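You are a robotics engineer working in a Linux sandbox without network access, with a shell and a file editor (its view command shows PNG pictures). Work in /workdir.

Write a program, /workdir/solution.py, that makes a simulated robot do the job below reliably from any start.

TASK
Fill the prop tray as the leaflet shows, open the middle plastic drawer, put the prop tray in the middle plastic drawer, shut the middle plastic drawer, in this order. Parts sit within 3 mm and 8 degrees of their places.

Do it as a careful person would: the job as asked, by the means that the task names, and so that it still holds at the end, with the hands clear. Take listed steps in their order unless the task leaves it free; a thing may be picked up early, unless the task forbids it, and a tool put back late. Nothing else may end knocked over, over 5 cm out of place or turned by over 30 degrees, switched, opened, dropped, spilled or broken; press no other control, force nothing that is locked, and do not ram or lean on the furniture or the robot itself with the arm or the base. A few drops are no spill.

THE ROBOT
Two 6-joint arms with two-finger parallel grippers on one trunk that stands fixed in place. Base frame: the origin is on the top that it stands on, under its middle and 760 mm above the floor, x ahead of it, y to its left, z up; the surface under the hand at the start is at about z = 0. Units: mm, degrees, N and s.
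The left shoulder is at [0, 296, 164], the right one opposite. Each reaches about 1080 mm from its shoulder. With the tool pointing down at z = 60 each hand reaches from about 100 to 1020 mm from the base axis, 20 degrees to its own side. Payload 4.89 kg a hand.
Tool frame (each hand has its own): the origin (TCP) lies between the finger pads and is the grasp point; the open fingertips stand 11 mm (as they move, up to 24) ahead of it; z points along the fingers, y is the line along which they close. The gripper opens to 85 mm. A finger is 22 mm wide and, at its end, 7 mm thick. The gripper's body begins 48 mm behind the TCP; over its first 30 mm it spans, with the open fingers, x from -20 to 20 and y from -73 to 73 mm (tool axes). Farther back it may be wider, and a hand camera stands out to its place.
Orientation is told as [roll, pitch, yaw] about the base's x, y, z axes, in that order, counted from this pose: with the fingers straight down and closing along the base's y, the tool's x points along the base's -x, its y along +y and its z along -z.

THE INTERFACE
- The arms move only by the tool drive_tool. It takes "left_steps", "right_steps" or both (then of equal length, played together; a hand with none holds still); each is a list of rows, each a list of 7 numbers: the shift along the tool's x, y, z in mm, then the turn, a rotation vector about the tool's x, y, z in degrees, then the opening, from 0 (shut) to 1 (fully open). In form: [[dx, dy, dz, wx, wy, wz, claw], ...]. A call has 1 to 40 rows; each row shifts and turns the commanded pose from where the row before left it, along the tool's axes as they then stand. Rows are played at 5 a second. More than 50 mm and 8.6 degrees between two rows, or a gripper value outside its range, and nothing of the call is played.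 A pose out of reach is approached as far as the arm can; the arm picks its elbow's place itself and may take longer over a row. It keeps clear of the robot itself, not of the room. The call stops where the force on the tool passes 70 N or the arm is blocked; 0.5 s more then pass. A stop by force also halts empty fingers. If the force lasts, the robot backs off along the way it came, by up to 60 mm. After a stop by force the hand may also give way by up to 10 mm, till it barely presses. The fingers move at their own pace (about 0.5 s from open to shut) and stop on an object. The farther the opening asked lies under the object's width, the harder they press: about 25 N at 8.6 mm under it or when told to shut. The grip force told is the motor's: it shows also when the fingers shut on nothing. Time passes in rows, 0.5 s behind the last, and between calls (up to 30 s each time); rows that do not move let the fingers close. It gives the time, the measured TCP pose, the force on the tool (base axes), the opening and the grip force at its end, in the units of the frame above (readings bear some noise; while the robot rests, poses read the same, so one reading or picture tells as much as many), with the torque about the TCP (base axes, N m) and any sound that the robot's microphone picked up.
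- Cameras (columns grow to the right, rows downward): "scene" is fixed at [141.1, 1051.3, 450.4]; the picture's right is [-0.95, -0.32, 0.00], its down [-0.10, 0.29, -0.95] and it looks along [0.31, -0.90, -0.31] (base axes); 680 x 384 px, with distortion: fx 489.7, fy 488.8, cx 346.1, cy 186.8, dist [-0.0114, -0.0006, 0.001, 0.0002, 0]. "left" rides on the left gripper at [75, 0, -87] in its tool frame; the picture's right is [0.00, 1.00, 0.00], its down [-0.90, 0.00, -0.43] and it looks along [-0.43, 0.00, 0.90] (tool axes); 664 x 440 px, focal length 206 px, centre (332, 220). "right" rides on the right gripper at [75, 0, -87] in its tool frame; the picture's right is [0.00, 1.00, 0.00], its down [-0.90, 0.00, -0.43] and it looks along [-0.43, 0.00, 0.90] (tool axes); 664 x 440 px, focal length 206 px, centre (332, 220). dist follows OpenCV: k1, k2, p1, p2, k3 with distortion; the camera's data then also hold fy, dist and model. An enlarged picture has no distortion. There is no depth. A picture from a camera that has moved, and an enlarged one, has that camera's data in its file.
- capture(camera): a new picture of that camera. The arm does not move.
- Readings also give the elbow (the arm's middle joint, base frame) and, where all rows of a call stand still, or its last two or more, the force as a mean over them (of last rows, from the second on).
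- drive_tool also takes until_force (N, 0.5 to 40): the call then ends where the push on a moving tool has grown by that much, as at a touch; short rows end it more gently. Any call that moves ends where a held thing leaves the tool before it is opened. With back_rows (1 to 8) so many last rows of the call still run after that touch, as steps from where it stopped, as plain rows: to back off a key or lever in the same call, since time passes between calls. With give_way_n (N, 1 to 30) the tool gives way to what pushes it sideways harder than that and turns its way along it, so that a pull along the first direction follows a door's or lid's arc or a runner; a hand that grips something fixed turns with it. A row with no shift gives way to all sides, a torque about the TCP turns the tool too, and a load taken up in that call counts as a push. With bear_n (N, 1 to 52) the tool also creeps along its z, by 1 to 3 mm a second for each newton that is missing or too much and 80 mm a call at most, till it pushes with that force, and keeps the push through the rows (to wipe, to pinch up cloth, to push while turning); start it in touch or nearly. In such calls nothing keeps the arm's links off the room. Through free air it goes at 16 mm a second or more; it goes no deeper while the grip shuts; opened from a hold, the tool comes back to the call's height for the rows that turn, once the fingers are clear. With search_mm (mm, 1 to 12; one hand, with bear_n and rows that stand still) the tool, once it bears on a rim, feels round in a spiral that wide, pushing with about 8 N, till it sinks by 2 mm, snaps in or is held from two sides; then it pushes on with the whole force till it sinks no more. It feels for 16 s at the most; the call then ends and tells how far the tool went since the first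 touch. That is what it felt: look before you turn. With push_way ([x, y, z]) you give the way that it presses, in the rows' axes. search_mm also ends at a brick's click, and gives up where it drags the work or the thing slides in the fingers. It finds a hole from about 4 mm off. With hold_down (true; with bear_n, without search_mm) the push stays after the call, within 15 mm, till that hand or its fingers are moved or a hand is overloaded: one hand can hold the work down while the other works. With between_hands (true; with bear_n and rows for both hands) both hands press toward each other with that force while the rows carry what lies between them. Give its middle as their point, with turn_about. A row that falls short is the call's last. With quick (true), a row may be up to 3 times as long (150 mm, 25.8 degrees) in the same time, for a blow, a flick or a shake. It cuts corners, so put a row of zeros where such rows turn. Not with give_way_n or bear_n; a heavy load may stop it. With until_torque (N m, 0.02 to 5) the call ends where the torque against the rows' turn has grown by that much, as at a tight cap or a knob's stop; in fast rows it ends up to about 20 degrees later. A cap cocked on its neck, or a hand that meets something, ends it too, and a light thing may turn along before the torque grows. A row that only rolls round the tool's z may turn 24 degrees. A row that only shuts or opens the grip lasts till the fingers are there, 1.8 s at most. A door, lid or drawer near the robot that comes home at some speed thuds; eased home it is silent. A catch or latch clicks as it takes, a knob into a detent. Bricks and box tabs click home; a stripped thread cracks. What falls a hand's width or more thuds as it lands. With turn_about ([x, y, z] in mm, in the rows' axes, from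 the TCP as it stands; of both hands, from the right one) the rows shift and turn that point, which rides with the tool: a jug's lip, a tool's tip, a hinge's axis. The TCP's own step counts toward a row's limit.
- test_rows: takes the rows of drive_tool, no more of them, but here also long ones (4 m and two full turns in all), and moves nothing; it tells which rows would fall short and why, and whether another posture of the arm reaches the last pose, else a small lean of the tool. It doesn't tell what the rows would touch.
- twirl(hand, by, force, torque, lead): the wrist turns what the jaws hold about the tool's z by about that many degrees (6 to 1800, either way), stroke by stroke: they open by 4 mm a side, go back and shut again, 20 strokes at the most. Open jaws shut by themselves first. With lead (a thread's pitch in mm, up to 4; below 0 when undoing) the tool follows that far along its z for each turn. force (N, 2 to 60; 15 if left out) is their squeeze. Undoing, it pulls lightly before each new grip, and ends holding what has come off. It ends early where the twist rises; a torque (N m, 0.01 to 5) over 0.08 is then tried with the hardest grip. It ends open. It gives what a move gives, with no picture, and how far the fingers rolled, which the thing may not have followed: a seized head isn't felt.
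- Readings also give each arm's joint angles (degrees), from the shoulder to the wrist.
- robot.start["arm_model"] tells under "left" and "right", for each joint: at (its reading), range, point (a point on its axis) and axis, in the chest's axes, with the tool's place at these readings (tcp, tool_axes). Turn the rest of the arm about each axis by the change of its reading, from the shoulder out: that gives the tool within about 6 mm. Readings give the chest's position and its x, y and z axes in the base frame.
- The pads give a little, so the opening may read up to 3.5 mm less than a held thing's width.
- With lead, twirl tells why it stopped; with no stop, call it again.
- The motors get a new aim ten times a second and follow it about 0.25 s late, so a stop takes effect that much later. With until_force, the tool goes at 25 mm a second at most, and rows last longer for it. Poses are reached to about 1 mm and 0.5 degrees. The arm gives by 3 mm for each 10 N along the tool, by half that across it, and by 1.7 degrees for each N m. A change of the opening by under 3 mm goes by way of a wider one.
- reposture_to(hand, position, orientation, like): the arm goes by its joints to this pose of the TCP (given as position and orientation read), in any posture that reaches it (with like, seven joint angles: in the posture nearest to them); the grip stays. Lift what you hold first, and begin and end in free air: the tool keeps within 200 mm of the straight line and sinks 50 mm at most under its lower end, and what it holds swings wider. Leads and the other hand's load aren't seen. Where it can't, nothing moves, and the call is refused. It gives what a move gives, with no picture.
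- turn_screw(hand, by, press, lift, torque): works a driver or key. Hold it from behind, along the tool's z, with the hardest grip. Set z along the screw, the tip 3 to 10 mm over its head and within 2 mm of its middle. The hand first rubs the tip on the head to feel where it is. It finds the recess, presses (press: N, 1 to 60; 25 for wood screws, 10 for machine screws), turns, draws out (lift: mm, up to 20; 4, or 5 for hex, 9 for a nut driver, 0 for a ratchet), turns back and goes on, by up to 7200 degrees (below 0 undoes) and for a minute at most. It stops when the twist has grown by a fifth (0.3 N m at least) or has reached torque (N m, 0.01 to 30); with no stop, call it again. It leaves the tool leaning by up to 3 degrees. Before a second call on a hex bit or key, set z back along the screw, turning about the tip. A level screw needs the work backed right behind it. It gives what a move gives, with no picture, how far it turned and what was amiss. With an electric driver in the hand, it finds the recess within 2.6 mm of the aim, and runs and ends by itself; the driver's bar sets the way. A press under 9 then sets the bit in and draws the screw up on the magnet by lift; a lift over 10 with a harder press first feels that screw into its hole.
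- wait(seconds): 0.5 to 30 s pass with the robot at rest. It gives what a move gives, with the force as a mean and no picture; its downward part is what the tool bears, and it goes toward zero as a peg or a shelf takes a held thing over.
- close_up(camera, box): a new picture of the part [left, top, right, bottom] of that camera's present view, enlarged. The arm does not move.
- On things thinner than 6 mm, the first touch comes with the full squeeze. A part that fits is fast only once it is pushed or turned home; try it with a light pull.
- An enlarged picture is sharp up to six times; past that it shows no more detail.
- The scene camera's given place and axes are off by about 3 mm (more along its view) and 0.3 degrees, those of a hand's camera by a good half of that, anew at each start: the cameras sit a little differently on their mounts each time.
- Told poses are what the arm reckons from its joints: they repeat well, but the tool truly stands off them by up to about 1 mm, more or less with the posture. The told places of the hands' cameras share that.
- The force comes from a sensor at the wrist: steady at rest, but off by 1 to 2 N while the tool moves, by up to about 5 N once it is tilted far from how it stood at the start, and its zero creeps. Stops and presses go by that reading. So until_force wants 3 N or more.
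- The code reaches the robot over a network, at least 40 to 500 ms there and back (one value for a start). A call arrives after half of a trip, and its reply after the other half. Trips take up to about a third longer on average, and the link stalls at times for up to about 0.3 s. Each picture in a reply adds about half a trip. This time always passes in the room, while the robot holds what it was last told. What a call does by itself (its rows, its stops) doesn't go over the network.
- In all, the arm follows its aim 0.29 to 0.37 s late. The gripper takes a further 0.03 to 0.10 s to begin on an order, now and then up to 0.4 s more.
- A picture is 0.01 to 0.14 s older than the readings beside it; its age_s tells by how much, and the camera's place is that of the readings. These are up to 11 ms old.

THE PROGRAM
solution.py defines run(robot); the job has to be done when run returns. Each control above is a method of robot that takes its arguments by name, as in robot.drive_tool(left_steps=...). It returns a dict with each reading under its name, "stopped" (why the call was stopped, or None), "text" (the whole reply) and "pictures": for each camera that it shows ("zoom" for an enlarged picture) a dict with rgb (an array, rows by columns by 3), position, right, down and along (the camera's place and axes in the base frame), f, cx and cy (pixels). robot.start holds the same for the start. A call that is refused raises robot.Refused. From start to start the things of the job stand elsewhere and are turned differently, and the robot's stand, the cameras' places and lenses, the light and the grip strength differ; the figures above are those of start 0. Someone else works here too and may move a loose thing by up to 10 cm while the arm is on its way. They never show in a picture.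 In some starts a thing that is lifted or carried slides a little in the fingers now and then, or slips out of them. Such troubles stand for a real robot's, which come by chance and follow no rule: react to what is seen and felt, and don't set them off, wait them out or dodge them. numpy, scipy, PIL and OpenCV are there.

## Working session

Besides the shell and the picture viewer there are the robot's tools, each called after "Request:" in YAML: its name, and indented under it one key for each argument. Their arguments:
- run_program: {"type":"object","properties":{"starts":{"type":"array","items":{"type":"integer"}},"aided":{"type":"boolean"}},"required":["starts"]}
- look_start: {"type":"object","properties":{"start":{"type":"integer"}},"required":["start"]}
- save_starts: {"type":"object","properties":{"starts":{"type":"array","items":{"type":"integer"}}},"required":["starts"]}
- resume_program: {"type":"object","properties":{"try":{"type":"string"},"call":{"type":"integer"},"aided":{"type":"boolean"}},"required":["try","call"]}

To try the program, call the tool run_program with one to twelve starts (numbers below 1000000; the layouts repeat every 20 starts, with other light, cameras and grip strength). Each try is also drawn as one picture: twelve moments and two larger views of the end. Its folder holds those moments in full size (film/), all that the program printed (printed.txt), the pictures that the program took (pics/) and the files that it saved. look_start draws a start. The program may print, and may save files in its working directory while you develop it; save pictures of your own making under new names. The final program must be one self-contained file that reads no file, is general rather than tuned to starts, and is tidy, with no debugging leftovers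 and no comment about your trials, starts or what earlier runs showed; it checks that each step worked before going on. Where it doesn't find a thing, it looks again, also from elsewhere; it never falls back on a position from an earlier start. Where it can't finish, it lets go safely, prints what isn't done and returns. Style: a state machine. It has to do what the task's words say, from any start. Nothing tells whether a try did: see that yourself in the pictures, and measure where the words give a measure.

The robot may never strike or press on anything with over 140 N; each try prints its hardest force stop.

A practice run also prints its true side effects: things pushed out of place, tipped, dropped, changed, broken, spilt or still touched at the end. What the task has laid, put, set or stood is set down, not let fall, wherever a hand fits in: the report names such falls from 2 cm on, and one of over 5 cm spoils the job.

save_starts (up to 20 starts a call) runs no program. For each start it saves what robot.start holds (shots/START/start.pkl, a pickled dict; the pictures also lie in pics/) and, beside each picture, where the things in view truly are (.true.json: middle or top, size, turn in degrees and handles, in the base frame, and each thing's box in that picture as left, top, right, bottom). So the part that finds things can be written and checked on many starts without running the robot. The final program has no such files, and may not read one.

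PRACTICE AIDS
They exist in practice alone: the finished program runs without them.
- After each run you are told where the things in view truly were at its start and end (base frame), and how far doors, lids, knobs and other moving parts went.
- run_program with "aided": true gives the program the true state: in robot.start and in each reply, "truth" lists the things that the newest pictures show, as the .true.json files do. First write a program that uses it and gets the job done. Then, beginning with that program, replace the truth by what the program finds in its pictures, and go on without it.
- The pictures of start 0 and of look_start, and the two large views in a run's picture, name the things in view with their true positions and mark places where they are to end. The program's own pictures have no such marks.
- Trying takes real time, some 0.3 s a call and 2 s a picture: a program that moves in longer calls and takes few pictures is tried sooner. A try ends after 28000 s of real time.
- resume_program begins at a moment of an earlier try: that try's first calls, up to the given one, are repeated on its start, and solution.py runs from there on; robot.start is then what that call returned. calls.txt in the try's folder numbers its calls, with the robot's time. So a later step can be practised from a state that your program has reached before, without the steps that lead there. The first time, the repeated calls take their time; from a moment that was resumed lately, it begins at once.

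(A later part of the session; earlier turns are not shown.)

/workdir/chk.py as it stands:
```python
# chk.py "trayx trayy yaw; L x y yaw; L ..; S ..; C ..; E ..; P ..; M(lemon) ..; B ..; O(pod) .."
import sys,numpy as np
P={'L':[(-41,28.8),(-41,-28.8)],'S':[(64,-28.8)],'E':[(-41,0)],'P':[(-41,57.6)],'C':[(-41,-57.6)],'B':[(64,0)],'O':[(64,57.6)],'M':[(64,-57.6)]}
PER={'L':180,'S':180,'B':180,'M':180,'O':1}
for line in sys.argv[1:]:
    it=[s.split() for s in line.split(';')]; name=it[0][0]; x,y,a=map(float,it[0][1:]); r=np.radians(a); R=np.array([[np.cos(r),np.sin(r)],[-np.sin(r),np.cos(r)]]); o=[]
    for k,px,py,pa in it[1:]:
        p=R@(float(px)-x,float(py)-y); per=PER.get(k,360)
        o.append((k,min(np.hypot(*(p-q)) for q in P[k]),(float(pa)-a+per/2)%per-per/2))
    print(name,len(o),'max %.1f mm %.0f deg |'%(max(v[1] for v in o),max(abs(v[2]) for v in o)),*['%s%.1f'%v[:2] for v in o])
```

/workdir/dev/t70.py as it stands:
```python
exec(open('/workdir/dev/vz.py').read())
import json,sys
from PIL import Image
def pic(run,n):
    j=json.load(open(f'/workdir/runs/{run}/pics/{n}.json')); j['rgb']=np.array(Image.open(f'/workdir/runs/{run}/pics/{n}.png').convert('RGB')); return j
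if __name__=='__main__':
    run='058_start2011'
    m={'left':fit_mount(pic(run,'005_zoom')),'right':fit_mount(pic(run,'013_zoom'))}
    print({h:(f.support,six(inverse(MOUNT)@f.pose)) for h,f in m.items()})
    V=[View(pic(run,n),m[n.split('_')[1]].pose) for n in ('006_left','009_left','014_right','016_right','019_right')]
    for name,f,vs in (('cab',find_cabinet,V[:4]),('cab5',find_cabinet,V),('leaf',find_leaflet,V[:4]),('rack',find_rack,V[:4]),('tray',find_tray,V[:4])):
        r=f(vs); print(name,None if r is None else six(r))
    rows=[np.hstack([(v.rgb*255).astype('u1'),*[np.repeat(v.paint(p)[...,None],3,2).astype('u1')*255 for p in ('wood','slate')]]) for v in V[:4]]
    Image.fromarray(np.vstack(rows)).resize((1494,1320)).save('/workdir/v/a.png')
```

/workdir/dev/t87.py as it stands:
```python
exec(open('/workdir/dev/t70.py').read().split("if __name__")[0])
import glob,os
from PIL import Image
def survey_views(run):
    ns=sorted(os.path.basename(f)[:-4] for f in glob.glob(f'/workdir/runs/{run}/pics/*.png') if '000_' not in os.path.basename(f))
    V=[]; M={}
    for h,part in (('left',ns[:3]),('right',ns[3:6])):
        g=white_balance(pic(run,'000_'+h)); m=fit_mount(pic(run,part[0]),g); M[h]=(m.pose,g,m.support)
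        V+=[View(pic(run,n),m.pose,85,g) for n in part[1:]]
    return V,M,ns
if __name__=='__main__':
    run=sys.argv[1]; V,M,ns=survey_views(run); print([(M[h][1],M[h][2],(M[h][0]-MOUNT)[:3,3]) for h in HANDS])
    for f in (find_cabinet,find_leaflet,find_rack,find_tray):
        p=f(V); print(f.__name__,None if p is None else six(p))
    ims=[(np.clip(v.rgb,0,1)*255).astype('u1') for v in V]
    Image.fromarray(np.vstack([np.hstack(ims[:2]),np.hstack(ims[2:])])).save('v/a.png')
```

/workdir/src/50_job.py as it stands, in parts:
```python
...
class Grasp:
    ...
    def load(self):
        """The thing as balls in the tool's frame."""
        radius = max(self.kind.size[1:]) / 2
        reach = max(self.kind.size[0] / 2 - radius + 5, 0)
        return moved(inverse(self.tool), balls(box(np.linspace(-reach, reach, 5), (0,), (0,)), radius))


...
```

Request:
run_program:
  starts: [7012,7013,7014,7015,7016,7017,7018,7019,7020,7021]

```text
start 7012: the program ran to its end; ended at 914 s after 343 calls; force stops 0; side effects: none; picture: runs/077_start7012/film.png
truly, at the start (base frame, mm): prop tray middle [203.0, -91.0, 28.0], turned -132.0 degrees; long divider middle [435.0, -10.0, 22.0], turned -91.0 degrees; long divider middle [480.0, -11.0, 22.0], turned -91.0 degrees; short divider middle [525.0, -11.0, 22.0], turned -91.0 degrees; toy carrot middle [296.0, -373.0, 20.0], turned -12.0 degrees; toy eggplant middle [214.0, -474.0, 16.0], turned 57.0 degrees; toy pepper middle [537.0, -382.0, 22.0], turned -110.0 degrees; toy lemon middle [472.0, -570.0, 25.0], turned 34.0 degrees; flat wooden bar middle [649.0, -392.0, 8.0], turned 5.0 degrees; coffee pod middle [342.0, -480.0, 22.0], turned -53.0 degrees; toy carrot middle [217.0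, 200.0, 20.0], turned -159.0 degrees; toy eggplant middle [425.0, 295.0, 16.0], turned -176.0 degrees; toy lemon middle [295.0, 299.0, 25.0], turned 64.0 degrees; coffee pod middle [418.0, 129.0, 22.0], turned 89.0 degrees; middle plastic drawer middle [741.0, -487.0, 136.0], slid to 0.0 (shut 0.0, open 210.0); middle plastic drawer inside top [704.0, -457.0, 122.0], turned -128.0 degrees
truly, at the end (base frame, mm): prop tray middle [710.0, -457.0, 150.0], turned -130.0 degrees; long divider middle [714.0, -407.0, 136.0], turned -130.0 degrees; long divider middle [759.0, -444.0, 136.0], turned -130.0 degrees; short divider middle [648.0, -488.0, 136.0], turned -130.0 degrees; toy carrot middle [692.0, -389.0, 146.0], turned -130.0 degrees; toy eggplant middle [214.0, -474.0, 16.0], turned 57.0 degrees; toy pepper middle [783.0, -461.0, 149.0], turned -130.0 degrees; toy lemon middle [472.0, -570.0, 25.0], turned 34.0 degrees; flat wooden bar middle [670.0, -507.0, 134.0], turned -129.0 degrees; coffee pod middle [342.0, -480.0, 22.0], turned -53.0 degrees; toy carrot middle [217.0, 200.0, 20.0], turned -159.0 degrees; toy eggplant middle [737.0, -427.0, 142.0], turned -129.0 degrees; toy lemon middle [626.0, -470.0, 152.0], turned 51.0 degrees; coffee pod middle [714.0, -543.0, 149.0], turned -49.0 degrees; middle plastic drawer middle [748.0, -489.0, 136.0], slid to -0.0 (shut 0.0, open 210.0); middle plastic drawer inside top [711.0, -458.0, 122.0], turned -130.0 degrees
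truly, parts that move: middle plastic drawer slides from 0 (shut) to 210 (open) mm: 0 at the start, 0 to 203.4 on the way, -0 at the end; top plastic drawer slides from 0 (shut) to 210 (open) mm: 0 at the start, 0 to 0.2 on the way, 0.2 at the end
PICK: no wooden bar is in sight and in reach
The job is done.

start 7013: the program ran to its end; ended at 599 s after 285 calls; force stops 0; side effects: none; picture: runs/077_start7013/film.png
truly, at the start (base frame, mm): prop tray middle [292.0, 12.0, 28.0], turned -77.0 degrees; long divider middle [457.0, 72.0, 22.0], turned -88.0 degrees; long divider middle [502.0, 73.0, 22.0], turned -88.0 degrees; short divider middle [547.0, 74.0, 22.0], turned -88.0 degrees; toy carrot middle [251.0, -402.0, 20.0], turned -12.0 degrees; toy eggplant middle [269.0, -196.0, 16.0], turned -11.0 degrees; toy pepper middle [584.0, -301.0, 22.0], turned -95.0 degrees; toy lemon middle [355.0, -452.0, 25.0], turned 92.0 degrees; flat wooden bar middle [677.0, -235.0, 8.0], turned -135.0 degrees; coffee pod middle [476.0, -522.0, 22.0], turned 102.0 degrees; toy carrot middle [469.0, 357.0, 20.0], turned -172.0 degrees; toy eggplant middle [272.0, 220.0, 16.0], turned 24.0 degrees; toy lemon middle [375.0, 500.0, 25.0], turned -32.0 degrees; coffee pod middle [353.0, 318.0, 22.0], turned 66.0 degrees; middle plastic drawer middle [721.0, -554.0, 136.0], slid to 0.0 (shut 0.0, open 210.0); top plastic drawer middle [721.0, -554.0, 216.0], slid to 0.0 (shut 0.0, open 210.0)
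truly, at the end (base frame, mm): prop tray middle [702.0, -508.0, 150.0], turned -158.0 degrees; long divider middle [730.0, -466.0, 136.0], turned -158.0 degrees; long divider middle [751.0, -519.0, 136.0], turned -158.0 degrees; short divider middle [633.0, -506.0, 136.0], turned -158.0 degrees; toy carrot middle [251.0, -402.0, 20.0], turned -12.0 degrees; toy eggplant middle [269.0, -196.0, 16.0], turned -11.0 degrees; toy pepper middle [761.0, -547.0, 149.0], turned -158.0 degrees; toy lemon middle [622.0, -480.0, 152.0], turned 23.0 degrees; flat wooden bar middle [643.0, -532.0, 134.0], turned -158.0 degrees; coffee pod middle [476.0, -522.0, 22.0], turned 102.0 degrees; toy carrot middle [719.0, -439.0, 146.0], turned -158.0 degrees; toy eggplant middle [739.0, -493.0, 142.0], turned -158.0 degrees; toy lemon middle [375.0, 500.0, 25.0], turned -32.0 degrees; coffee pod middle [665.0, -586.0, 149.0], turned -43.0 degrees; middle plastic drawer middle [721.0, -554.0, 136.0], slid to -0.0 (shut 0.0, open 210.0); middle plastic drawer inside top [703.0, -510.0, 122.0], turned -158.0 degrees
truly, parts that move: middle plastic drawer slides from 0 (shut) to 210 (open) mm: 0 at the start, 0 to 202.7 on the way, -0 at the end; top plastic drawer slides from 0 (shut) to 210 (open) mm: 0 at the start, 0 to 0.1 on the way, 0.1 at the end
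The job is done.

start 7014: the program ran to its end; ended at 646 s after 301 calls; force stops 0; side effects: none; picture: runs/077_start7014/film.png
truly, at the start (base frame, mm): prop tray middle [252.0, -18.0, 28.0], turned 37.0 degrees; long divider middle [460.0, 81.0, 22.0], turned -109.0 degrees; long divider middle [503.0, 67.0, 22.0], turned -109.0 degrees; short divider middle [545.0, 52.0, 22.0], turned -109.0 degrees; toy carrot middle [356.0, -426.0, 20.0], turned 81.0 degrees; toy eggplant middle [252.0, -226.0, 16.0], turned -159.0 degrees; toy pepper middle [614.0, -199.0, 22.0], turned 149.0 degrees; toy lemon middle [446.0, -481.0, 25.0], turned 31.0 degrees; flat wooden bar middle [574.0, -368.0, 8.0], turned -54.0 degrees; coffee pod middle [320.0, -312.0, 22.0], turned 152.0 degrees; toy carrot middle [327.0, 330.0, 20.0], turned 115.0 degrees; toy eggplant middle [261.0, 205.0, 16.0], turned 134.0 degrees; toy lemon middle [475.0, 216.0, 25.0], turned -150.0 degrees; coffee pod middle [408.0, 370.0, 22.0], turned -3.0 degrees; middle plastic drawer middle [802.0, -483.0, 136.0], slid to 0.0 (shut 0.0, open 210.0); middle plastic drawer inside top [761.0, -458.0, 122.0], turned -122.0 degrees
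truly, at the end (base frame, mm): prop tray middle [761.0, -458.0, 150.0], turned -121.0 degrees; long divider middle [758.0, -409.0, 136.0], turned 59.0 degrees; long divider middle [807.0, -439.0, 136.0], turned 59.0 degrees; short divider middle [703.0, -498.0, 136.0], turned 59.0 degrees; toy carrot middle [733.0, -393.0, 146.0], turned -122.0 degrees; toy eggplant middle [252.0, -226.0, 16.0], turned -159.0 degrees; toy pepper middle [832.0, -453.0, 149.0], turned -121.0 degrees; toy lemon middle [446.0, -481.0, 25.0], turned 31.0 degrees; flat wooden bar middle [728.0, -513.0, 134.0], turned -122.0 degrees; coffee pod middle [776.0, -544.0, 149.0], turned -168.0 degrees; toy carrot middle [327.0, 330.0, 20.0], turned 115.0 degrees; toy eggplant middle [784.0, -425.0, 142.0], turned -121.0 degrees; toy lemon middle [680.0, -483.0, 152.0], turned 58.0 degrees; coffee pod middle [408.0, 370.0, 22.0], turned -3.0 degrees; middle plastic drawer middle [803.0, -484.0, 136.0], slid to -0.0 (shut 0.0, open 210.0); middle plastic drawer inside top [762.0, -459.0, 122.0], turned -121.0 degrees
truly, parts that move: middle plastic drawer slides from 0 (shut) to 210 (open) mm: 0 at the start, 0 to 203.6 on the way, -0 at the end
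PICK: the lemon is not where it was
The job is done.

start 7015: the program ran to its end; ended at 630 s after 290 calls; force stops 0; side effects: none; picture: runs/077_start7015/film.png
truly, at the start (base frame, mm): prop tray middle [290.0, 10.0, 28.0], turned -90.0 degrees; long divider middle [417.0, 61.0, 22.0], turned -89.0 degrees; long divider middle [462.0, 62.0, 22.0], turned -89.0 degrees; short divider middle [507.0, 62.0, 22.0], turned -89.0 degrees; toy carrot middle [322.0, -243.0, 20.0], turned 65.0 degrees; toy eggplant middle [213.0, -154.0, 16.0], turned 157.0 degrees; toy pepper middle [440.0, -419.0, 22.0], turned 160.0 degrees; toy lemon middle [315.0, -402.0, 25.0], turned 54.0 degrees; flat wooden bar middle [556.0, -168.0, 8.0], turned 164.0 degrees; coffee pod middle [198.0, -329.0, 22.0], turned -122.0 degrees; toy carrot middle [407.0, 267.0, 20.0], turned 176.0 degrees; toy eggplant middle [239.0, 177.0, 16.0], turned -132.0 degrees; toy lemon middle [282.0, 315.0, 25.0], turned -87.0 degrees; coffee pod middle [372.0, 471.0, 22.0], turned 112.0 degrees; middle plastic drawer middle [756.0, -485.0, 136.0], slid to 0.0 (shut 0.0, open 210.0); middle plastic drawer inside top [726.0, -448.0, 122.0], turned -141.0 degrees
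truly, at the end (base frame, mm): prop tray middle [726.0, -448.0, 150.0], turned -140.0 degrees; long divider middle [740.0, -399.0, 136.0], turned -140.0 degrees; long divider middle [776.0, -443.0, 136.0], turned -141.0 degrees; short divider middle [659.0, -466.0, 136.0], turned -141.0 degrees; toy carrot middle [322.0, -243.0, 20.0], turned 65.0 degrees; toy eggplant middle [213.0, -154.0, 16.0], turned 157.0 degrees; toy pepper middle [793.0, -466.0, 149.0], turned -141.0 degrees; toy lemon middle [640.0, -444.0, 152.0], turned 39.0 degrees; flat wooden bar middle [677.0, -488.0, 134.0], turned 39.0 degrees; coffee pod middle [198.0, -329.0, 22.0], turned -122.0 degrees; toy carrot middle [721.0, -377.0, 146.0], turned -141.0 degrees; toy eggplant middle [757.0, -421.0, 142.0], turned -139.0 degrees; toy lemon middle [282.0, 315.0, 25.0], turned -87.0 degrees; coffee pod middle [713.0, -534.0, 149.0], turned -32.0 degrees; middle plastic drawer middle [757.0, -486.0, 136.0], slid to -0.0 (shut 0.0, open 210.0); middle plastic drawer inside top [726.0, -449.0, 122.0], turned -141.0 degrees
truly, parts that move: middle plastic drawer slides from 0 (shut) to 210 (open) mm: 0 at the start, 0 to 204.3 on the way, -0 at the end; top plastic drawer slides from 0 (shut) to 210 (open) mm: 0 at the start, 0 to 0.2 on the way, 0.2 at the end
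The job is done.

start 7016: the program ran to its end; ended at 615 s after 291 calls; force stops 0; side effects: none; picture: runs/077_start7016/film.png
truly, at the start (base frame, mm): prop tray middle [273.0, 33.0, 28.0], turned 112.0 degrees; long divider middle [464.0, 71.0, 22.0], turned -86.0 degrees; long divider middle [509.0, 74.0, 22.0], turned -86.0 degrees; short divider middle [553.0, 77.0, 22.0], turned -86.0 degrees; toy carrot middle [265.0, -420.0, 20.0], turned -137.0 degrees; toy eggplant middle [287.0, -186.0, 16.0], turned 161.0 degrees; toy pepper middle [586.0, -343.0, 22.0], turned -88.0 degrees; toy lemon middle [399.0, -412.0, 25.0], turned 51.0 degrees; flat wooden bar middle [369.0, -309.0, 8.0], turned -3.0 degrees; coffee pod middle [506.0, -486.0, 22.0], turned -95.0 degrees; toy carrot middle [296.0, 332.0, 20.0], turned -31.0 degrees; toy eggplant middle [512.0, 222.0, 16.0], turned -176.0 degrees; toy lemon middle [454.0, 319.0, 25.0], turned 70.0 degrees; coffee pod middle [514.0, 443.0, 22.0], turned -161.0 degrees; middle plastic drawer middle [778.0, -523.0, 136.0], slid to 0.0 (shut 0.0, open 210.0); top plastic drawer middle [778.0, -523.0, 216.0], slid to 0.0 (shut 0.0, open 210.0)
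truly, at the end (base frame, mm): prop tray middle [753.0, -480.0, 150.0], turned -149.0 degrees; long divider middle [773.0, -435.0, 136.0], turned 31.0 degrees; long divider middle [803.0, -483.0, 136.0], turned 31.0 degrees; short divider middle [683.0, -489.0, 136.0], turned 31.0 degrees; toy carrot middle [265.0, -420.0, 20.0], turned -137.0 degrees; toy eggplant middle [789.0, -460.0, 142.0], turned -149.0 degrees; toy pepper middle [818.0, -508.0, 149.0], turned -149.0 degrees; toy lemon middle [399.0, -412.0, 25.0], turned 51.0 degrees; flat wooden bar middle [698.0, -513.0, 134.0], turned 31.0 degrees; coffee pod middle [506.0, -486.0, 22.0], turned -95.0 degrees; toy carrot middle [760.0, -409.0, 146.0], turned -149.0 degrees; toy eggplant middle [512.0, 222.0, 16.0], turned -176.0 degrees; toy lemon middle [668.0, -465.0, 152.0], turned -150.0 degrees; coffee pod middle [728.0, -562.0, 149.0], turned -88.0 degrees; middle plastic drawer middle [778.0, -524.0, 136.0], slid to -0.0 (shut 0.0, open 210.0); marker cap middle [454.0, -313.0, 10.0], turned -124.0 degrees
truly, parts that move: middle plastic drawer slides from 0 (shut) to 210 (open) mm: 0 at the start, 0 to 203 on the way, -0 at the end; top plastic drawer slides from 0 (shut) to 210 (open) mm: 0 at the start, 0 to 0 on the way, 0 at the end
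The job is done.

start 7017: the program ran to its end; ended at 665 s after 305 calls; force stops 0; side effects: none; picture: runs/077_start7017/film.png
truly, at the start (base frame, mm): prop tray middle [289.0, -6.0, 28.0], turned -89.0 degrees; long divider middle [456.0, 67.0, 22.0], turned -94.0 degrees; long divider middle [501.0, 64.0, 22.0], turned -94.0 degrees; short divider middle [546.0, 61.0, 22.0], turned -94.0 degrees; toy carrot middle [449.0, -479.0, 20.0], turned -148.0 degrees; toy eggplant middle [350.0, -237.0, 16.0], turned -10.0 degrees; toy pepper middle [618.0, -384.0, 22.0], turned -102.0 degrees; toy lemon middle [268.0, -470.0, 25.0], turned 69.0 degrees; flat wooden bar middle [666.0, -233.0, 8.0], turned 29.0 degrees; coffee pod middle [489.0, -50.0, 22.0], turned -86.0 degrees; toy carrot middle [305.0, 205.0, 20.0], turned -168.0 degrees; toy eggplant middle [473.0, 297.0, 16.0], turned 37.0 degrees; toy lemon middle [344.0, 436.0, 25.0], turned 165.0 degrees; coffee pod middle [329.0, 344.0, 22.0], turned 102.0 degrees; middle plastic drawer middle [802.0, -501.0, 136.0], slid to 0.0 (shut 0.0, open 210.0); middle plastic drawer inside top [765.0, -471.0, 122.0], turned -130.0 degrees
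truly, at the end (base frame, mm): prop tray middle [766.0, -472.0, 150.0], turned -130.0 degrees; long divider middle [769.0, -422.0, 136.0], turned -130.0 degrees; long divider middle [814.0, -458.0, 136.0], turned -130.0 degrees; short divider middle [703.0, -503.0, 136.0], turned -130.0 degrees; toy carrot middle [449.0, -479.0, 20.0], turned -148.0 degrees; toy eggplant middle [350.0, -237.0, 16.0], turned -10.0 degrees; toy pepper middle [837.0, -477.0, 149.0], turned -130.0 degrees; toy lemon middle [268.0, -470.0, 25.0], turned 69.0 degrees; flat wooden bar middle [725.0, -521.0, 134.0], turned 51.0 degrees; coffee pod middle [770.0, -558.0, 149.0], turned 174.0 degrees; toy carrot middle [748.0, -403.0, 146.0], turned -129.0 degrees; toy eggplant middle [792.0, -440.0, 142.0], turned -130.0 degrees; toy lemon middle [681.0, -484.0, 152.0], turned 50.0 degrees; coffee pod middle [329.0, 344.0, 22.0], turned 102.0 degrees; middle plastic drawer middle [804.0, -503.0, 136.0], slid to -0.0 (shut 0.0, open 210.0); middle plastic drawer inside top [766.0, -473.0, 122.0], turned -129.0 degrees
truly, parts that move: middle plastic drawer slides from 0 (shut) to 210 (open) mm: 0 at the start, 0 to 204 on the way, -0 at the end
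PLACE: stopped in row 8 (right hand): the held thing left the tool
The job is done.

start 7018: the program ran to its end; ended at 611 s after 273 calls; force stops 0; side effects: none; picture: runs/077_start7018/film.png
truly, at the start (base frame, mm): prop tray middle [291.0, 43.0, 28.0], turned 162.0 degrees; long divider middle [463.0, 77.0, 22.0], turned -88.0 degrees; long divider middle [508.0, 78.0, 22.0], turned -88.0 degrees; short divider middle [553.0, 80.0, 22.0], turned -88.0 degrees; toy carrot middle [350.0, -237.0, 20.0], turned -166.0 degrees; toy eggplant middle [242.0, -142.0, 16.0], turned -37.0 degrees; toy pepper middle [587.0, -242.0, 22.0], turned -90.0 degrees; toy lemon middle [333.0, -425.0, 25.0], turned -75.0 degrees; flat wooden bar middle [724.0, 12.0, 8.0], turned -2.0 degrees; coffee pod middle [466.0, -393.0, 22.0], turned -166.0 degrees; toy carrot middle [527.0, 243.0, 20.0], turned 96.0 degrees; toy eggplant middle [306.0, 319.0, 16.0], turned 155.0 degrees; toy lemon middle [377.0, 411.0, 25.0], turned 16.0 degrees; coffee pod middle [414.0, 331.0, 22.0], turned -154.0 degrees; middle plastic drawer middle [795.0, -506.0, 136.0], slid to 0.0 (shut 0.0, open 210.0); middle plastic drawer inside top [768.0, -466.0, 122.0], turned -146.0 degrees
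truly, at the end (base frame, mm): prop tray middle [768.0, -465.0, 150.0], turned -146.0 degrees; long divider middle [786.0, -418.0, 136.0], turned 34.0 degrees; long divider middle [818.0, -466.0, 136.0], turned 33.0 degrees; short divider middle [698.0, -477.0, 136.0], turned 34.0 degrees; toy carrot middle [350.0, -237.0, 20.0], turned -166.0 degrees; toy eggplant middle [801.0, -443.0, 142.0], turned -147.0 degrees; toy pepper middle [834.0, -490.0, 149.0], turned -146.0 degrees; toy lemon middle [333.0, -425.0, 25.0], turned -75.0 degrees; flat wooden bar middle [715.0, -501.0, 134.0], turned 34.0 degrees; coffee pod middle [466.0, -393.0, 22.0], turned -166.0 degrees; toy carrot middle [770.0, -393.0, 146.0], turned -146.0 degrees; toy eggplant middle [306.0, 319.0, 16.0], turned 155.0 degrees; toy lemon middle [683.0, -453.0, 152.0], turned 34.0 degrees; coffee pod middle [746.0, -548.0, 149.0], turned 158.0 degrees; middle plastic drawer middle [795.0, -506.0, 136.0], slid to -0.0 (shut 0.0, open 210.0); middle plastic drawer inside top [769.0, -466.0, 122.0], turned -146.0 degrees
truly, parts that move: middle plastic drawer slides from 0 (shut) to 210 (open) mm: 0 at the start, 0 to 204 on the way, -0 at the end; top plastic drawer slides from 0 (shut) to 210 (open) mm: 0 at the start, 0 to 0 on the way, 0 at the end
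The job is done.

start 7019: the program ran to its end; ended at 724 s after 342 calls; force stops 0; side effects: none; picture: runs/077_start7019/film.png
truly, at the start (base frame, mm): prop tray middle [313.0, -57.0, 28.0], turned -5.0 degrees; long divider middle [478.0, 26.0, 22.0], turned -93.0 degrees; long divider middle [523.0, 23.0, 22.0], turned -93.0 degrees; short divider middle [568.0, 20.0, 22.0], turned -93.0 degrees; toy carrot middle [428.0, -470.0, 20.0], turned -2.0 degrees; toy eggplant middle [304.0, -347.0, 16.0], turned -23.0 degrees; toy pepper middle [659.0, -359.0, 22.0], turned -139.0 degrees; toy lemon middle [319.0, -483.0, 25.0], turned 102.0 degrees; flat wooden bar middle [708.0, 66.0, 8.0], turned -112.0 degrees; coffee pod middle [587.0, -232.0, 22.0], turned 86.0 degrees; toy carrot middle [424.0, 256.0, 20.0], turned 64.0 degrees; toy eggplant middle [458.0, 141.0, 16.0], turned 167.0 degrees; toy lemon middle [343.0, 131.0, 25.0], turned -87.0 degrees; coffee pod middle [248.0, 116.0, 22.0], turned -10.0 degrees; middle plastic drawer middle [795.0, -528.0, 136.0], slid to 0.0 (shut 0.0, open 210.0); middle plastic drawer inside top [766.0, -491.0, 122.0], turned -142.0 degrees
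truly, at the end (base frame, mm): prop tray middle [766.0, -491.0, 150.0], turned -142.0 degrees; long divider middle [780.0, -443.0, 136.0], turned -142.0 degrees; long divider middle [816.0, -488.0, 136.0], turned -142.0 degrees; short divider middle [698.0, -508.0, 136.0], turned 38.0 degrees; toy carrot middle [428.0, -470.0, 20.0], turned -2.0 degrees; toy eggplant middle [304.0, -347.0, 16.0], turned -23.0 degrees; toy pepper middle [834.0, -511.0, 149.0], turned -142.0 degrees; toy lemon middle [319.0, -483.0, 25.0], turned 102.0 degrees; flat wooden bar middle [715.0, -530.0, 134.0], turned 38.0 degrees; coffee pod middle [751.0, -576.0, 149.0], turned -10.0 degrees; toy carrot middle [763.0, -420.0, 146.0], turned -142.0 degrees; toy eggplant middle [798.0, -467.0, 142.0], turned -142.0 degrees; toy lemon middle [681.0, -485.0, 152.0], turned -142.0 degrees; coffee pod middle [248.0, 116.0, 22.0], turned -10.0 degrees; middle plastic drawer middle [797.0, -530.0, 136.0], slid to -0.0 (shut 0.0, open 210.0); middle plastic drawer inside top [767.0, -493.0, 122.0], turned -142.0 degrees
truly, parts that move: middle plastic drawer slides from 0 (shut) to 210 (open) mm: 0 at the start, 0 to 203.3 on the way, -0 at the end
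PICK: the lemon is not where it was
The job is done.

start 7020: the program ran to its end; ended at 557 s after 262 calls; force stops 0; side effects: none; picture: runs/077_start7020/film.png
truly, at the start (base frame, mm): prop tray middle [292.0, 22.0, 28.0], turned 170.0 degrees; long divider middle [484.0, 82.0, 22.0], turned -101.0 degrees; long divider middle [528.0, 73.0, 22.0], turned -101.0 degrees; short divider middle [573.0, 64.0, 22.0], turned -101.0 degrees; toy carrot middle [343.0, -284.0, 20.0], turned -3.0 degrees; toy eggplant middle [344.0, -191.0, 16.0], turned 114.0 degrees; toy pepper middle [609.0, -140.0, 22.0], turned -140.0 degrees; toy lemon middle [269.0, -372.0, 25.0], turned -7.0 degrees; flat wooden bar middle [591.0, -305.0, 8.0], turned -85.0 degrees; coffee pod middle [404.0, -492.0, 22.0], turned 163.0 degrees; toy carrot middle [283.0, 416.0, 20.0], turned -27.0 degrees; toy eggplant middle [247.0, 270.0, 16.0], turned 145.0 degrees; toy lemon middle [358.0, 247.0, 25.0], turned 162.0 degrees; coffee pod middle [423.0, 375.0, 22.0], turned -47.0 degrees; middle plastic drawer middle [730.0, -578.0, 136.0], slid to 0.0 (shut 0.0, open 210.0); middle plastic drawer inside top [709.0, -535.0, 122.0], turned -154.0 degrees
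truly, at the end (base frame, mm): prop tray middle [708.0, -534.0, 150.0], turned -154.0 degrees; long divider middle [733.0, -491.0, 136.0], turned 26.0 degrees; long divider middle [758.0, -542.0, 136.0], turned 26.0 degrees; short divider middle [638.0, -537.0, 136.0], turned 26.0 degrees; toy carrot middle [720.0, -465.0, 146.0], turned -154.0 degrees; toy eggplant middle [744.0, -516.0, 142.0], turned -154.0 degrees; toy pepper middle [770.0, -568.0, 149.0], turned -154.0 degrees; toy lemon middle [269.0, -372.0, 25.0], turned -7.0 degrees; flat wooden bar middle [650.0, -562.0, 134.0], turned 26.0 degrees; coffee pod middle [404.0, -492.0, 22.0], turned 163.0 degrees; toy carrot middle [283.0, 416.0, 20.0], turned -27.0 degrees; toy eggplant middle [247.0, 270.0, 16.0], turned 145.0 degrees; toy lemon middle [626.0, -510.0, 152.0], turned -155.0 degrees; coffee pod middle [676.0, -613.0, 149.0], turned -161.0 degrees; middle plastic drawer middle [730.0, -579.0, 136.0], slid to -0.0 (shut 0.0, open 210.0); middle plastic drawer inside top [709.0, -536.0, 122.0], turned -154.0 degrees
truly, parts that move: middle plastic drawer slides from 0 (shut) to 210 (open) mm: 0 at the start, 0 to 203.9 on the way, -0 at the end; top plastic drawer slides from 0 (shut) to 210 (open) mm: 0 at the start, 0 to 0.2 on the way, 0.2 at the end
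The job is done.

start 7021: the program ran to its end; ended at 549 s after 259 calls; force stops 0; side effects: none; picture: runs/077_start7021/film.png
truly, at the start (base frame, mm): prop tray middle [268.0, -95.0, 28.0], turned -82.0 degrees; long divider middle [429.0, -43.0, 22.0], turned -89.0 degrees; long divider middle [474.0, -42.0, 22.0], turned -89.0 degrees; short divider middle [519.0, -42.0, 22.0], turned -89.0 degrees; toy carrot middle [269.0, -419.0, 20.0], turned -13.0 degrees; toy eggplant middle [318.0, -262.0, 16.0], turned 171.0 degrees; toy pepper middle [569.0, -395.0, 22.0], turned -123.0 degrees; toy lemon middle [253.0, -513.0, 25.0], turned 116.0 degrees; flat wooden bar middle [545.0, -282.0, 8.0], turned -92.0 degrees; coffee pod middle [473.0, -625.0, 22.0], turned 22.0 degrees; toy carrot middle [399.0, 117.0, 20.0], turned -159.0 degrees; toy eggplant middle [397.0, 241.0, 16.0], turned -52.0 degrees; toy lemon middle [293.0, 241.0, 25.0], turned 95.0 degrees; coffee pod middle [283.0, 84.0, 22.0], turned -30.0 degrees; middle plastic drawer middle [732.0, -601.0, 136.0], slid to 0.0 (shut 0.0, open 210.0); middle plastic drawer inside top [694.0, -573.0, 122.0], turned -126.0 degrees
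truly, at the end (base frame, mm): prop tray middle [693.0, -572.0, 150.0], turned -126.0 degrees; long divider middle [694.0, -522.0, 136.0], turned -126.0 degrees; long divider middle [741.0, -556.0, 136.0], turned -126.0 degrees; short divider middle [632.0, -606.0, 136.0], turned -127.0 degrees; toy carrot middle [269.0, -419.0, 20.0], turned -13.0 degrees; toy eggplant middle [718.0, -540.0, 142.0], turned -127.0 degrees; toy pepper middle [763.0, -574.0, 149.0], turned -126.0 degrees; toy lemon middle [253.0, -513.0, 25.0], turned 116.0 degrees; flat wooden bar middle [654.0, -622.0, 134.0], turned -126.0 degrees; coffee pod middle [473.0, -625.0, 22.0], turned 22.0 degrees; toy carrot middle [670.0, -504.0, 146.0], turned -127.0 degrees; toy eggplant middle [397.0, 241.0, 16.0], turned -52.0 degrees; toy lemon middle [609.0, -589.0, 152.0], turned 54.0 degrees; middle plastic drawer middle [733.0, -602.0, 136.0], slid to -0.0 (shut 0.0, open 210.0); marker cap middle [404.0, -413.0, 10.0], turned -124.0 degrees; marker middle [431.0, -372.0, 9.0], turned -124.0 degrees
truly, parts that move: middle plastic drawer slides from 0 (shut) to 210 (open) mm: 0 at the start, 0 to 202.7 on the way, -0 at the end
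The job is done.
```

```bash
cd /workdir && python3 chk.py \
"7012 710 -457 -130; L 714 -407 -130; L 759 -444 -130; S 648 -488 -130; C 692 -389 -130; E 737 -427 -129; P 783 -461 -130; M 626 -470 51; B 670 -507 -129; O 714 -543 0" \
"7013 702 -508 -158; L 730 -466 -158; L 751 -519 -158; S 633 -506 -158; C 719 -439 -158; E 739 -493 -158; P 761 -547 -158; M 622 -480 23; B 643 -532 -158; O 665 -586 0" \
"7014 761 -458 -121; L 758 -409 59; L 807 -439 59; S 703 -498 59; C 733 -393 -122; E 784 -425 -121; P 832 -453 -121; M 680 -483 58; B 728 -513 -122; O 776 -544 0" \
"7015 726 -448 -140; L 740 -399 -140; L 776 -443 -141; S 659 -466 -141; C 721 -377 -141; E 757 -421 -139; P 793 -466 -141; M 640 -444 39; B 677 -488 39; O 713 -534 0" \
"7016 753 -480 -149; L 773 -435 31; L 803 -483 31; S 683 -489 31; C 760 -409 -149; E 789 -460 -149; P 818 -508 -149; M 668 -465 -150; B 698 -513 31; O 728 -562 0" \
"7017 766 -472 -130; L 769 -422 -130; L 814 -458 -130; S 703 -503 -130; C 748 -403 -129; E 792 -440 -130; P 837 -477 -130; M 681 -484 50; B 725 -521 51; O 770 -558 0" \
"7018 768 -465 -146; L 786 -418 34; L 818 -466 33; S 698 -477 34; C 770 -393 -146; E 801 -443 -147; P 834 -490 -146; M 683 -453 34; B 715 -501 34; O 746 -548 0" \
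"7019 766 -491 -142; L 780 -443 -142; L 816 -488 -142; S 698 -508 38; C 763 -420 -142; E 798 -467 -142; P 834 -511 -142; M 681 -485 -142; B 715 -530 38; O 751 -576 0" \
"7020 708 -534 -154; L 733 -491 26; L 758 -542 26; S 638 -537 26; C 720 -465 -154; E 744 -516 -154; P 770 -568 -154; M 626 -510 -155; B 650 -562 26; O 676 -613 0" \
"7021 693 -572 -126; L 694 -522 -126; L 741 -556 -126; S 632 -606 -127; C 670 -504 -127; E 718 -540 -127; P 763 -574 -126; M 609 -589 54; B 654 -622 -126"
timeout 500 python3 dev/t96.py 077; ls runs/077_start7021/pics | tail -8; ls runs/077_start7012; cat runs/077_start7012/printed.txt; cat dev/mo.py
```

```text
7012 9 max 3.0 mm 1 deg | L0.3 L0.6 S1.3 C0.5 E1.5 P3.0 M1.6 B1.5 O1.0
7013 9 max 1.7 mm 1 deg | L0.8 L0.4 S1.3 C0.6 E1.1 P1.1 M1.7 B0.3 O1.0
7014 9 max 2.9 mm 1 deg | L1.1 L1.3 S0.4 C0.3 E2.9 P0.7 M1.3 B0.1 O2.0
7015 9 max 1.5 mm 1 deg | L1.2 L0.7 S1.2 C0.8 E0.8 P1.5 M1.0 B1.1 O1.2
7016 9 max 1.6 mm 1 deg | L0.9 L0.6 S0.8 C1.6 E1.4 P0.3 M1.5 B0.1 O0.4
7017 9 max 1.3 mm 1 deg | L1.3 L1.2 S0.5 C0.6 E0.7 P0.8 M0.3 B0.1 O1.0
7018 9 max 1.4 mm 1 deg | L0.2 L0.1 S0.8 C1.3 E1.4 P0.3 M0.3 B0.2 O1.3
7019 9 max 1.3 mm 0 deg | L0.6 L0.5 S0.3 C0.4 E1.3 P0.3 M0.9 B0.7 O0.2
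7020 9 max 1.2 mm 1 deg | L1.2 L0.5 S0.8 C0.8 E0.9 P0.2 M0.8 B0.5 O0.9
7021 8 max 2.3 mm 1 deg | L0.2 L0.6 S0.9 C1.1 E1.5 P1.5 M0.9 B2.3
egg pep car bar pod lem
077_start7012 r 0.97 [ 0.3  0.4 -2.3  0.1 -0.1 -0.8  0.1  0.0 -0.2 -1.5 -0.6  0.3]
077_start7014 l 0.74 [ 0.5  2.0 -0.4  0.2  0.8 -1.0  1.1  0.1  2.3  1.1  0.9  1.6]
077_start7016 r 0.91 [-0.8  0.3 -1.0 -0.5 -2.2 -0.2  0.0  0.4 -0.8  0.4  0.3  0.4]
10 mean [ 0.2 -0.0 -0.2 -0.2 -0.4 -0.5  0.3 -0.2  0.4 -0.2 -0.1  0.5]
   std [ 0.7  0.9  1.0  0.4  0.7  0.6  0.5  0.5  0.8  0.8  0.5  0.6]
282_right.json
282_right.png
290_zoom.json
290_zoom.png
303_right.json
303_right.png
304_zoom.json
304_zoom.png
calls.txt
film
film.png
pics
printed.txt
solution.py
PICK: no wooden bar is in sight and in reach
The job is done.
# mo.py RUN name... -> v/a.png (2 columns)
import sys
from PIL import Image
ims=[Image.open(f'/workdir/runs/{sys.argv[1]}/pics/{n}.png').convert('RGB') for n in sys.argv[2:]]
W=Image.new('RGB',(1328,440*((len(ims)+1)//2)))
for k,i in enumerate(ims):
    i.thumbnail((664,440)); W.paste(i,((k%2)*664,(k//2)*440))
W.save('/workdir/v/a.png')
```

View /workdir/runs/077_start7012/film.png

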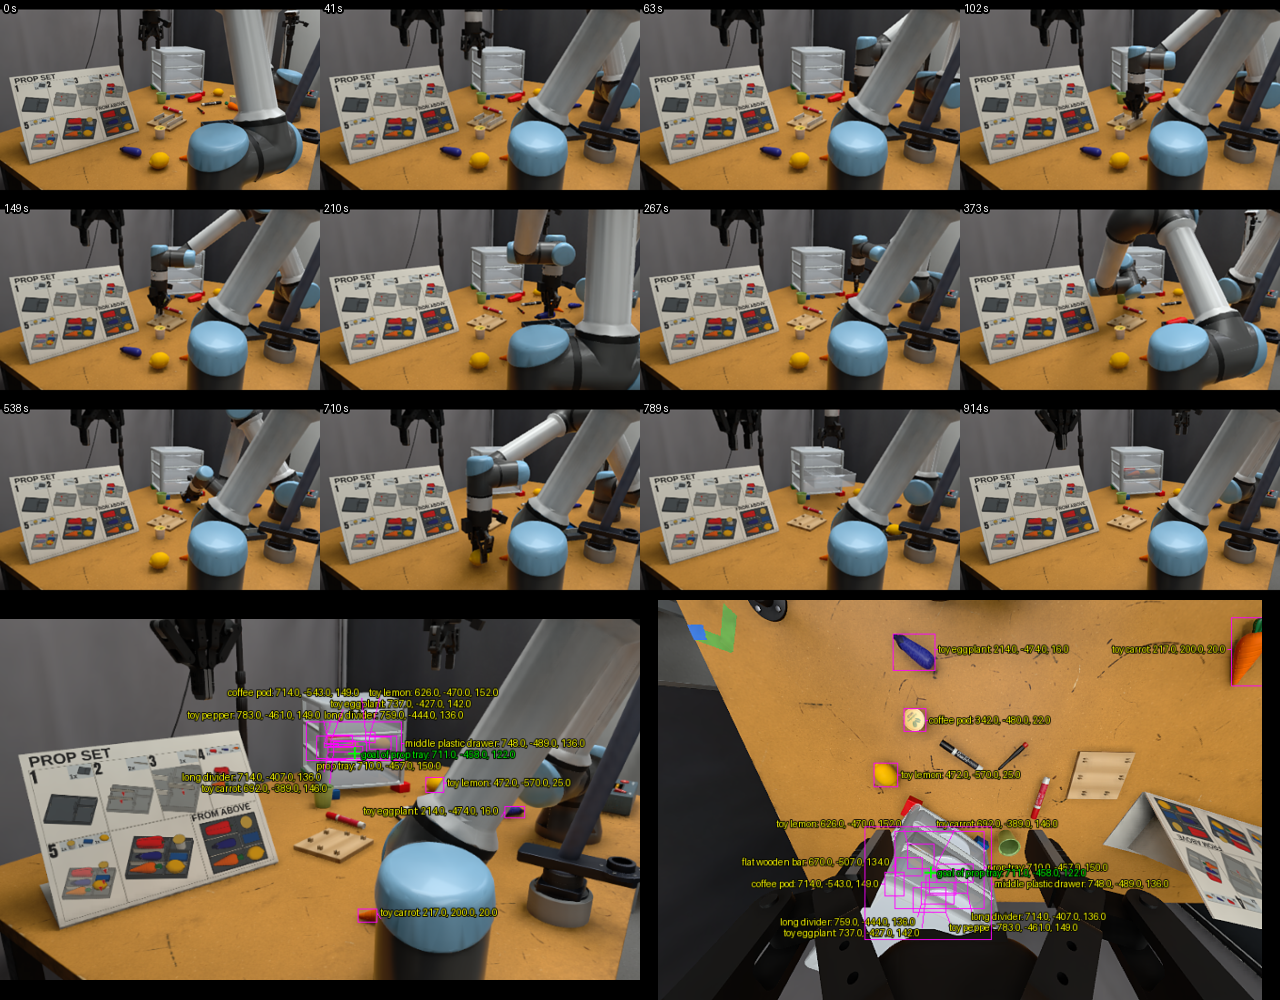

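View /workdir/runs/077_start7021/film.png

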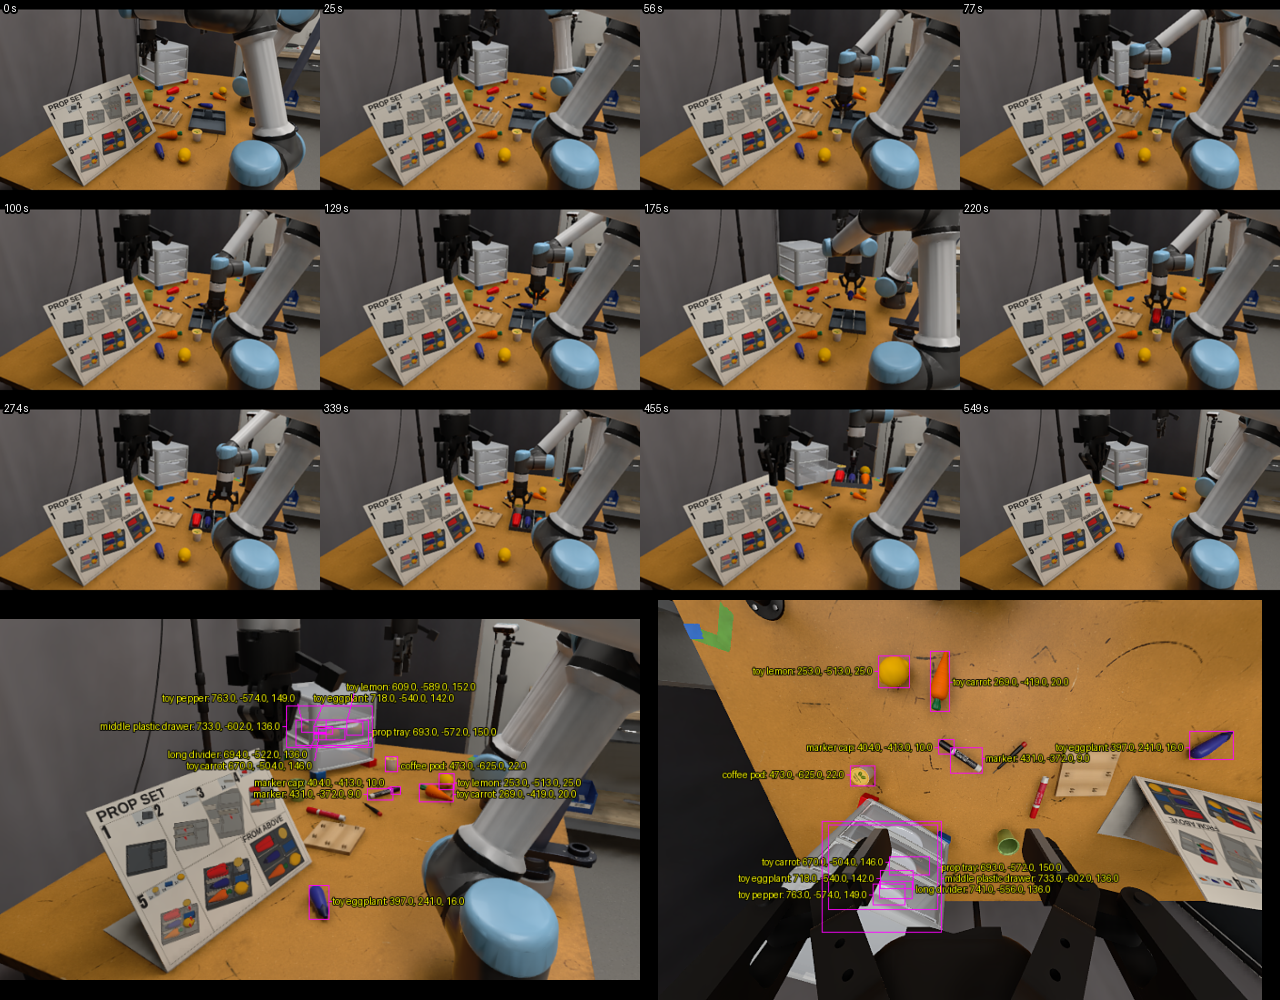

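```bash
cd /workdir; cat dev/t87.py | head -50; for r in 7012 7014 7021; do python3 - <<EOF
import glob,json
ns=sorted(glob.glob('runs/077_start$r/pics/*.json'))
print($r,[(n.split('/')[-1][:-5],[round(v) for v in json.load(open(n))['position']]) for n in ns[-8:]])
EOF
done; sed -n 1,3p runs/077_start7012/calls.txt; awk '{print}' runs/077_start7012/calls.txt | sed -n 175,250p | cut -c1-200
```

```text
exec(open('/workdir/dev/t70.py').read().split("if __name__")[0])
import glob,os
from PIL import Image
def survey_views(run):
    ns=sorted(os.path.basename(f)[:-4] for f in glob.glob(f'/workdir/runs/{run}/pics/*.png') if '000_' not in os.path.basename(f))
    V=[]; M={}
    for h,part in (('left',ns[:3]),('right',ns[3:6])):
        g=white_balance(pic(run,'000_'+h)); m=fit_mount(pic(run,part[0]),g); M[h]=(m.pose,g,m.support)
        V+=[View(pic(run,n),m.pose,85,g) for n in part[1:]]
    return V,M,ns
if __name__=='__main__':
    run=sys.argv[1]; V,M,ns=survey_views(run); print([(M[h][1],M[h][2],(M[h][0]-MOUNT)[:3,3]) for h in HANDS])
    for f in (find_cabinet,find_leaflet,find_rack,find_tray):
        p=f(V); print(f.__name__,None if p is None else six(p))
    ims=[(np.clip(v.rgb,0,1)*255).astype('u1') for v in V]
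    Image.fromarray(np.vstack([np.hstack(ims[:2]),np.hstack(ims[2:])])).save('v/a.png')
7012 [('344_zoom', [181, -116, 247]), ('346_right', [604, -378, 463]), ('360_right', [484, -272, 418]), ('362_zoom', [179, -74, 247]), ('374_right', [457, -279, 369]), ('382_zoom', [528, -308, 370]), ('394_right', [612, -377, 462]), ('395_zoom', [612, -377, 462])]
7014 [('292_zoom', [225, -38, 247]), ('296_right', [653, -392, 462]), ('309_right', [513, -308, 418]), ('311_zoom', [267, -44, 248]), ('326_right', [485, -318, 369]), ('335_zoom', [560, -336, 369]), ('347_right', [653, -393, 462]), ('348_zoom', [653, -393, 463])]
7021 [('251_zoom', [272, -126, 248]), ('253_right', [590, -500, 461]), ('267_right', [458, -400, 417]), ('269_zoom', [237, -101, 248]), ('282_right', [430, -409, 369]), ('290_zoom', [503, -433, 369]), ('303_right', [590, -497, 462]), ('304_zoom', [590, -497, 462])]
1 5.1 s drive_tool
2 11.0 s drive_tool
3 13.9 s drive_tool
175 387.6 s close_up
176 390.3 s drive_tool
177 390.7 s close_up
178 406.9 s drive_tool
179 410.4 s reposture_to
180 412.1 s drive_tool
181 418.9 s drive_tool
182 423.4 s drive_tool
183 424.6 s drive_tool
184 430.4 s drive_tool
185 431.6 s drive_tool
186 435.9 s drive_tool
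187 439.8 s drive_tool
188 441.6 s drive_tool
189 446.7 s drive_tool
190 448.4 s drive_tool
191 453.2 s drive_tool
192 454.9 s drive_tool
193 461.8 s drive_tool
194 465.2 s reposture_to
195 468.7 s drive_tool
196 475.2 s drive_tool
197 475.6 s close_up
198 482.3 s drive_tool
199 489.0 s drive_tool
200 489.3 s close_up
201 492.1 s drive_tool
202 492.4 s close_up
203 499.9 s drive_tool
204 502.4 s drive_tool
205 507.3 s drive_tool
206 508.6 s drive_tool
207 515.7 s drive_tool
208 517.0 s drive_tool
209 524.5 s drive_tool
210 528.3 s drive_tool
211 530.0 s drive_tool
212 538.1 s drive_tool
213 539.7 s drive_tool
214 545.0 s drive_tool
215 546.9 s drive_tool
216 550.0 s drive_tool
217 550.3 s close_up
218 553.1 s drive_tool
219 553.5 s close_up
220 556.2 s drive_tool
221 556.6 s close_up
222 572.0 s drive_tool
223 572.4 s close_up
224 574.5 s drive_tool
225 578.1 s drive_tool
226 580.0 s drive_tool
227 581.5 s drive_tool
228 583.6 s drive_tool
229 585.8 s drive_tool
230 588.9 s drive_tool
231 595.0 s drive_tool
232 596.4 s drive_tool
233 598.5 s drive_tool
234 601.1 s drive_tool
235 603.6 s drive_tool
236 610.3 s drive_tool
237 610.7 s close_up
238 612.8 s drive_tool
239 616.3 s drive_tool
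240 618.0 s drive_tool
241 619.6 s drive_tool
242 621.7 s drive_tool
243 625.8 s drive_tool
244 626.2 s close_up
245 629.3 s drive_tool
246 629.7 s close_up
247 632.3 s drive_tool
248 634.2 s drive_tool
249 636.8 s drive_tool
250 638.3 s drive_tool
```

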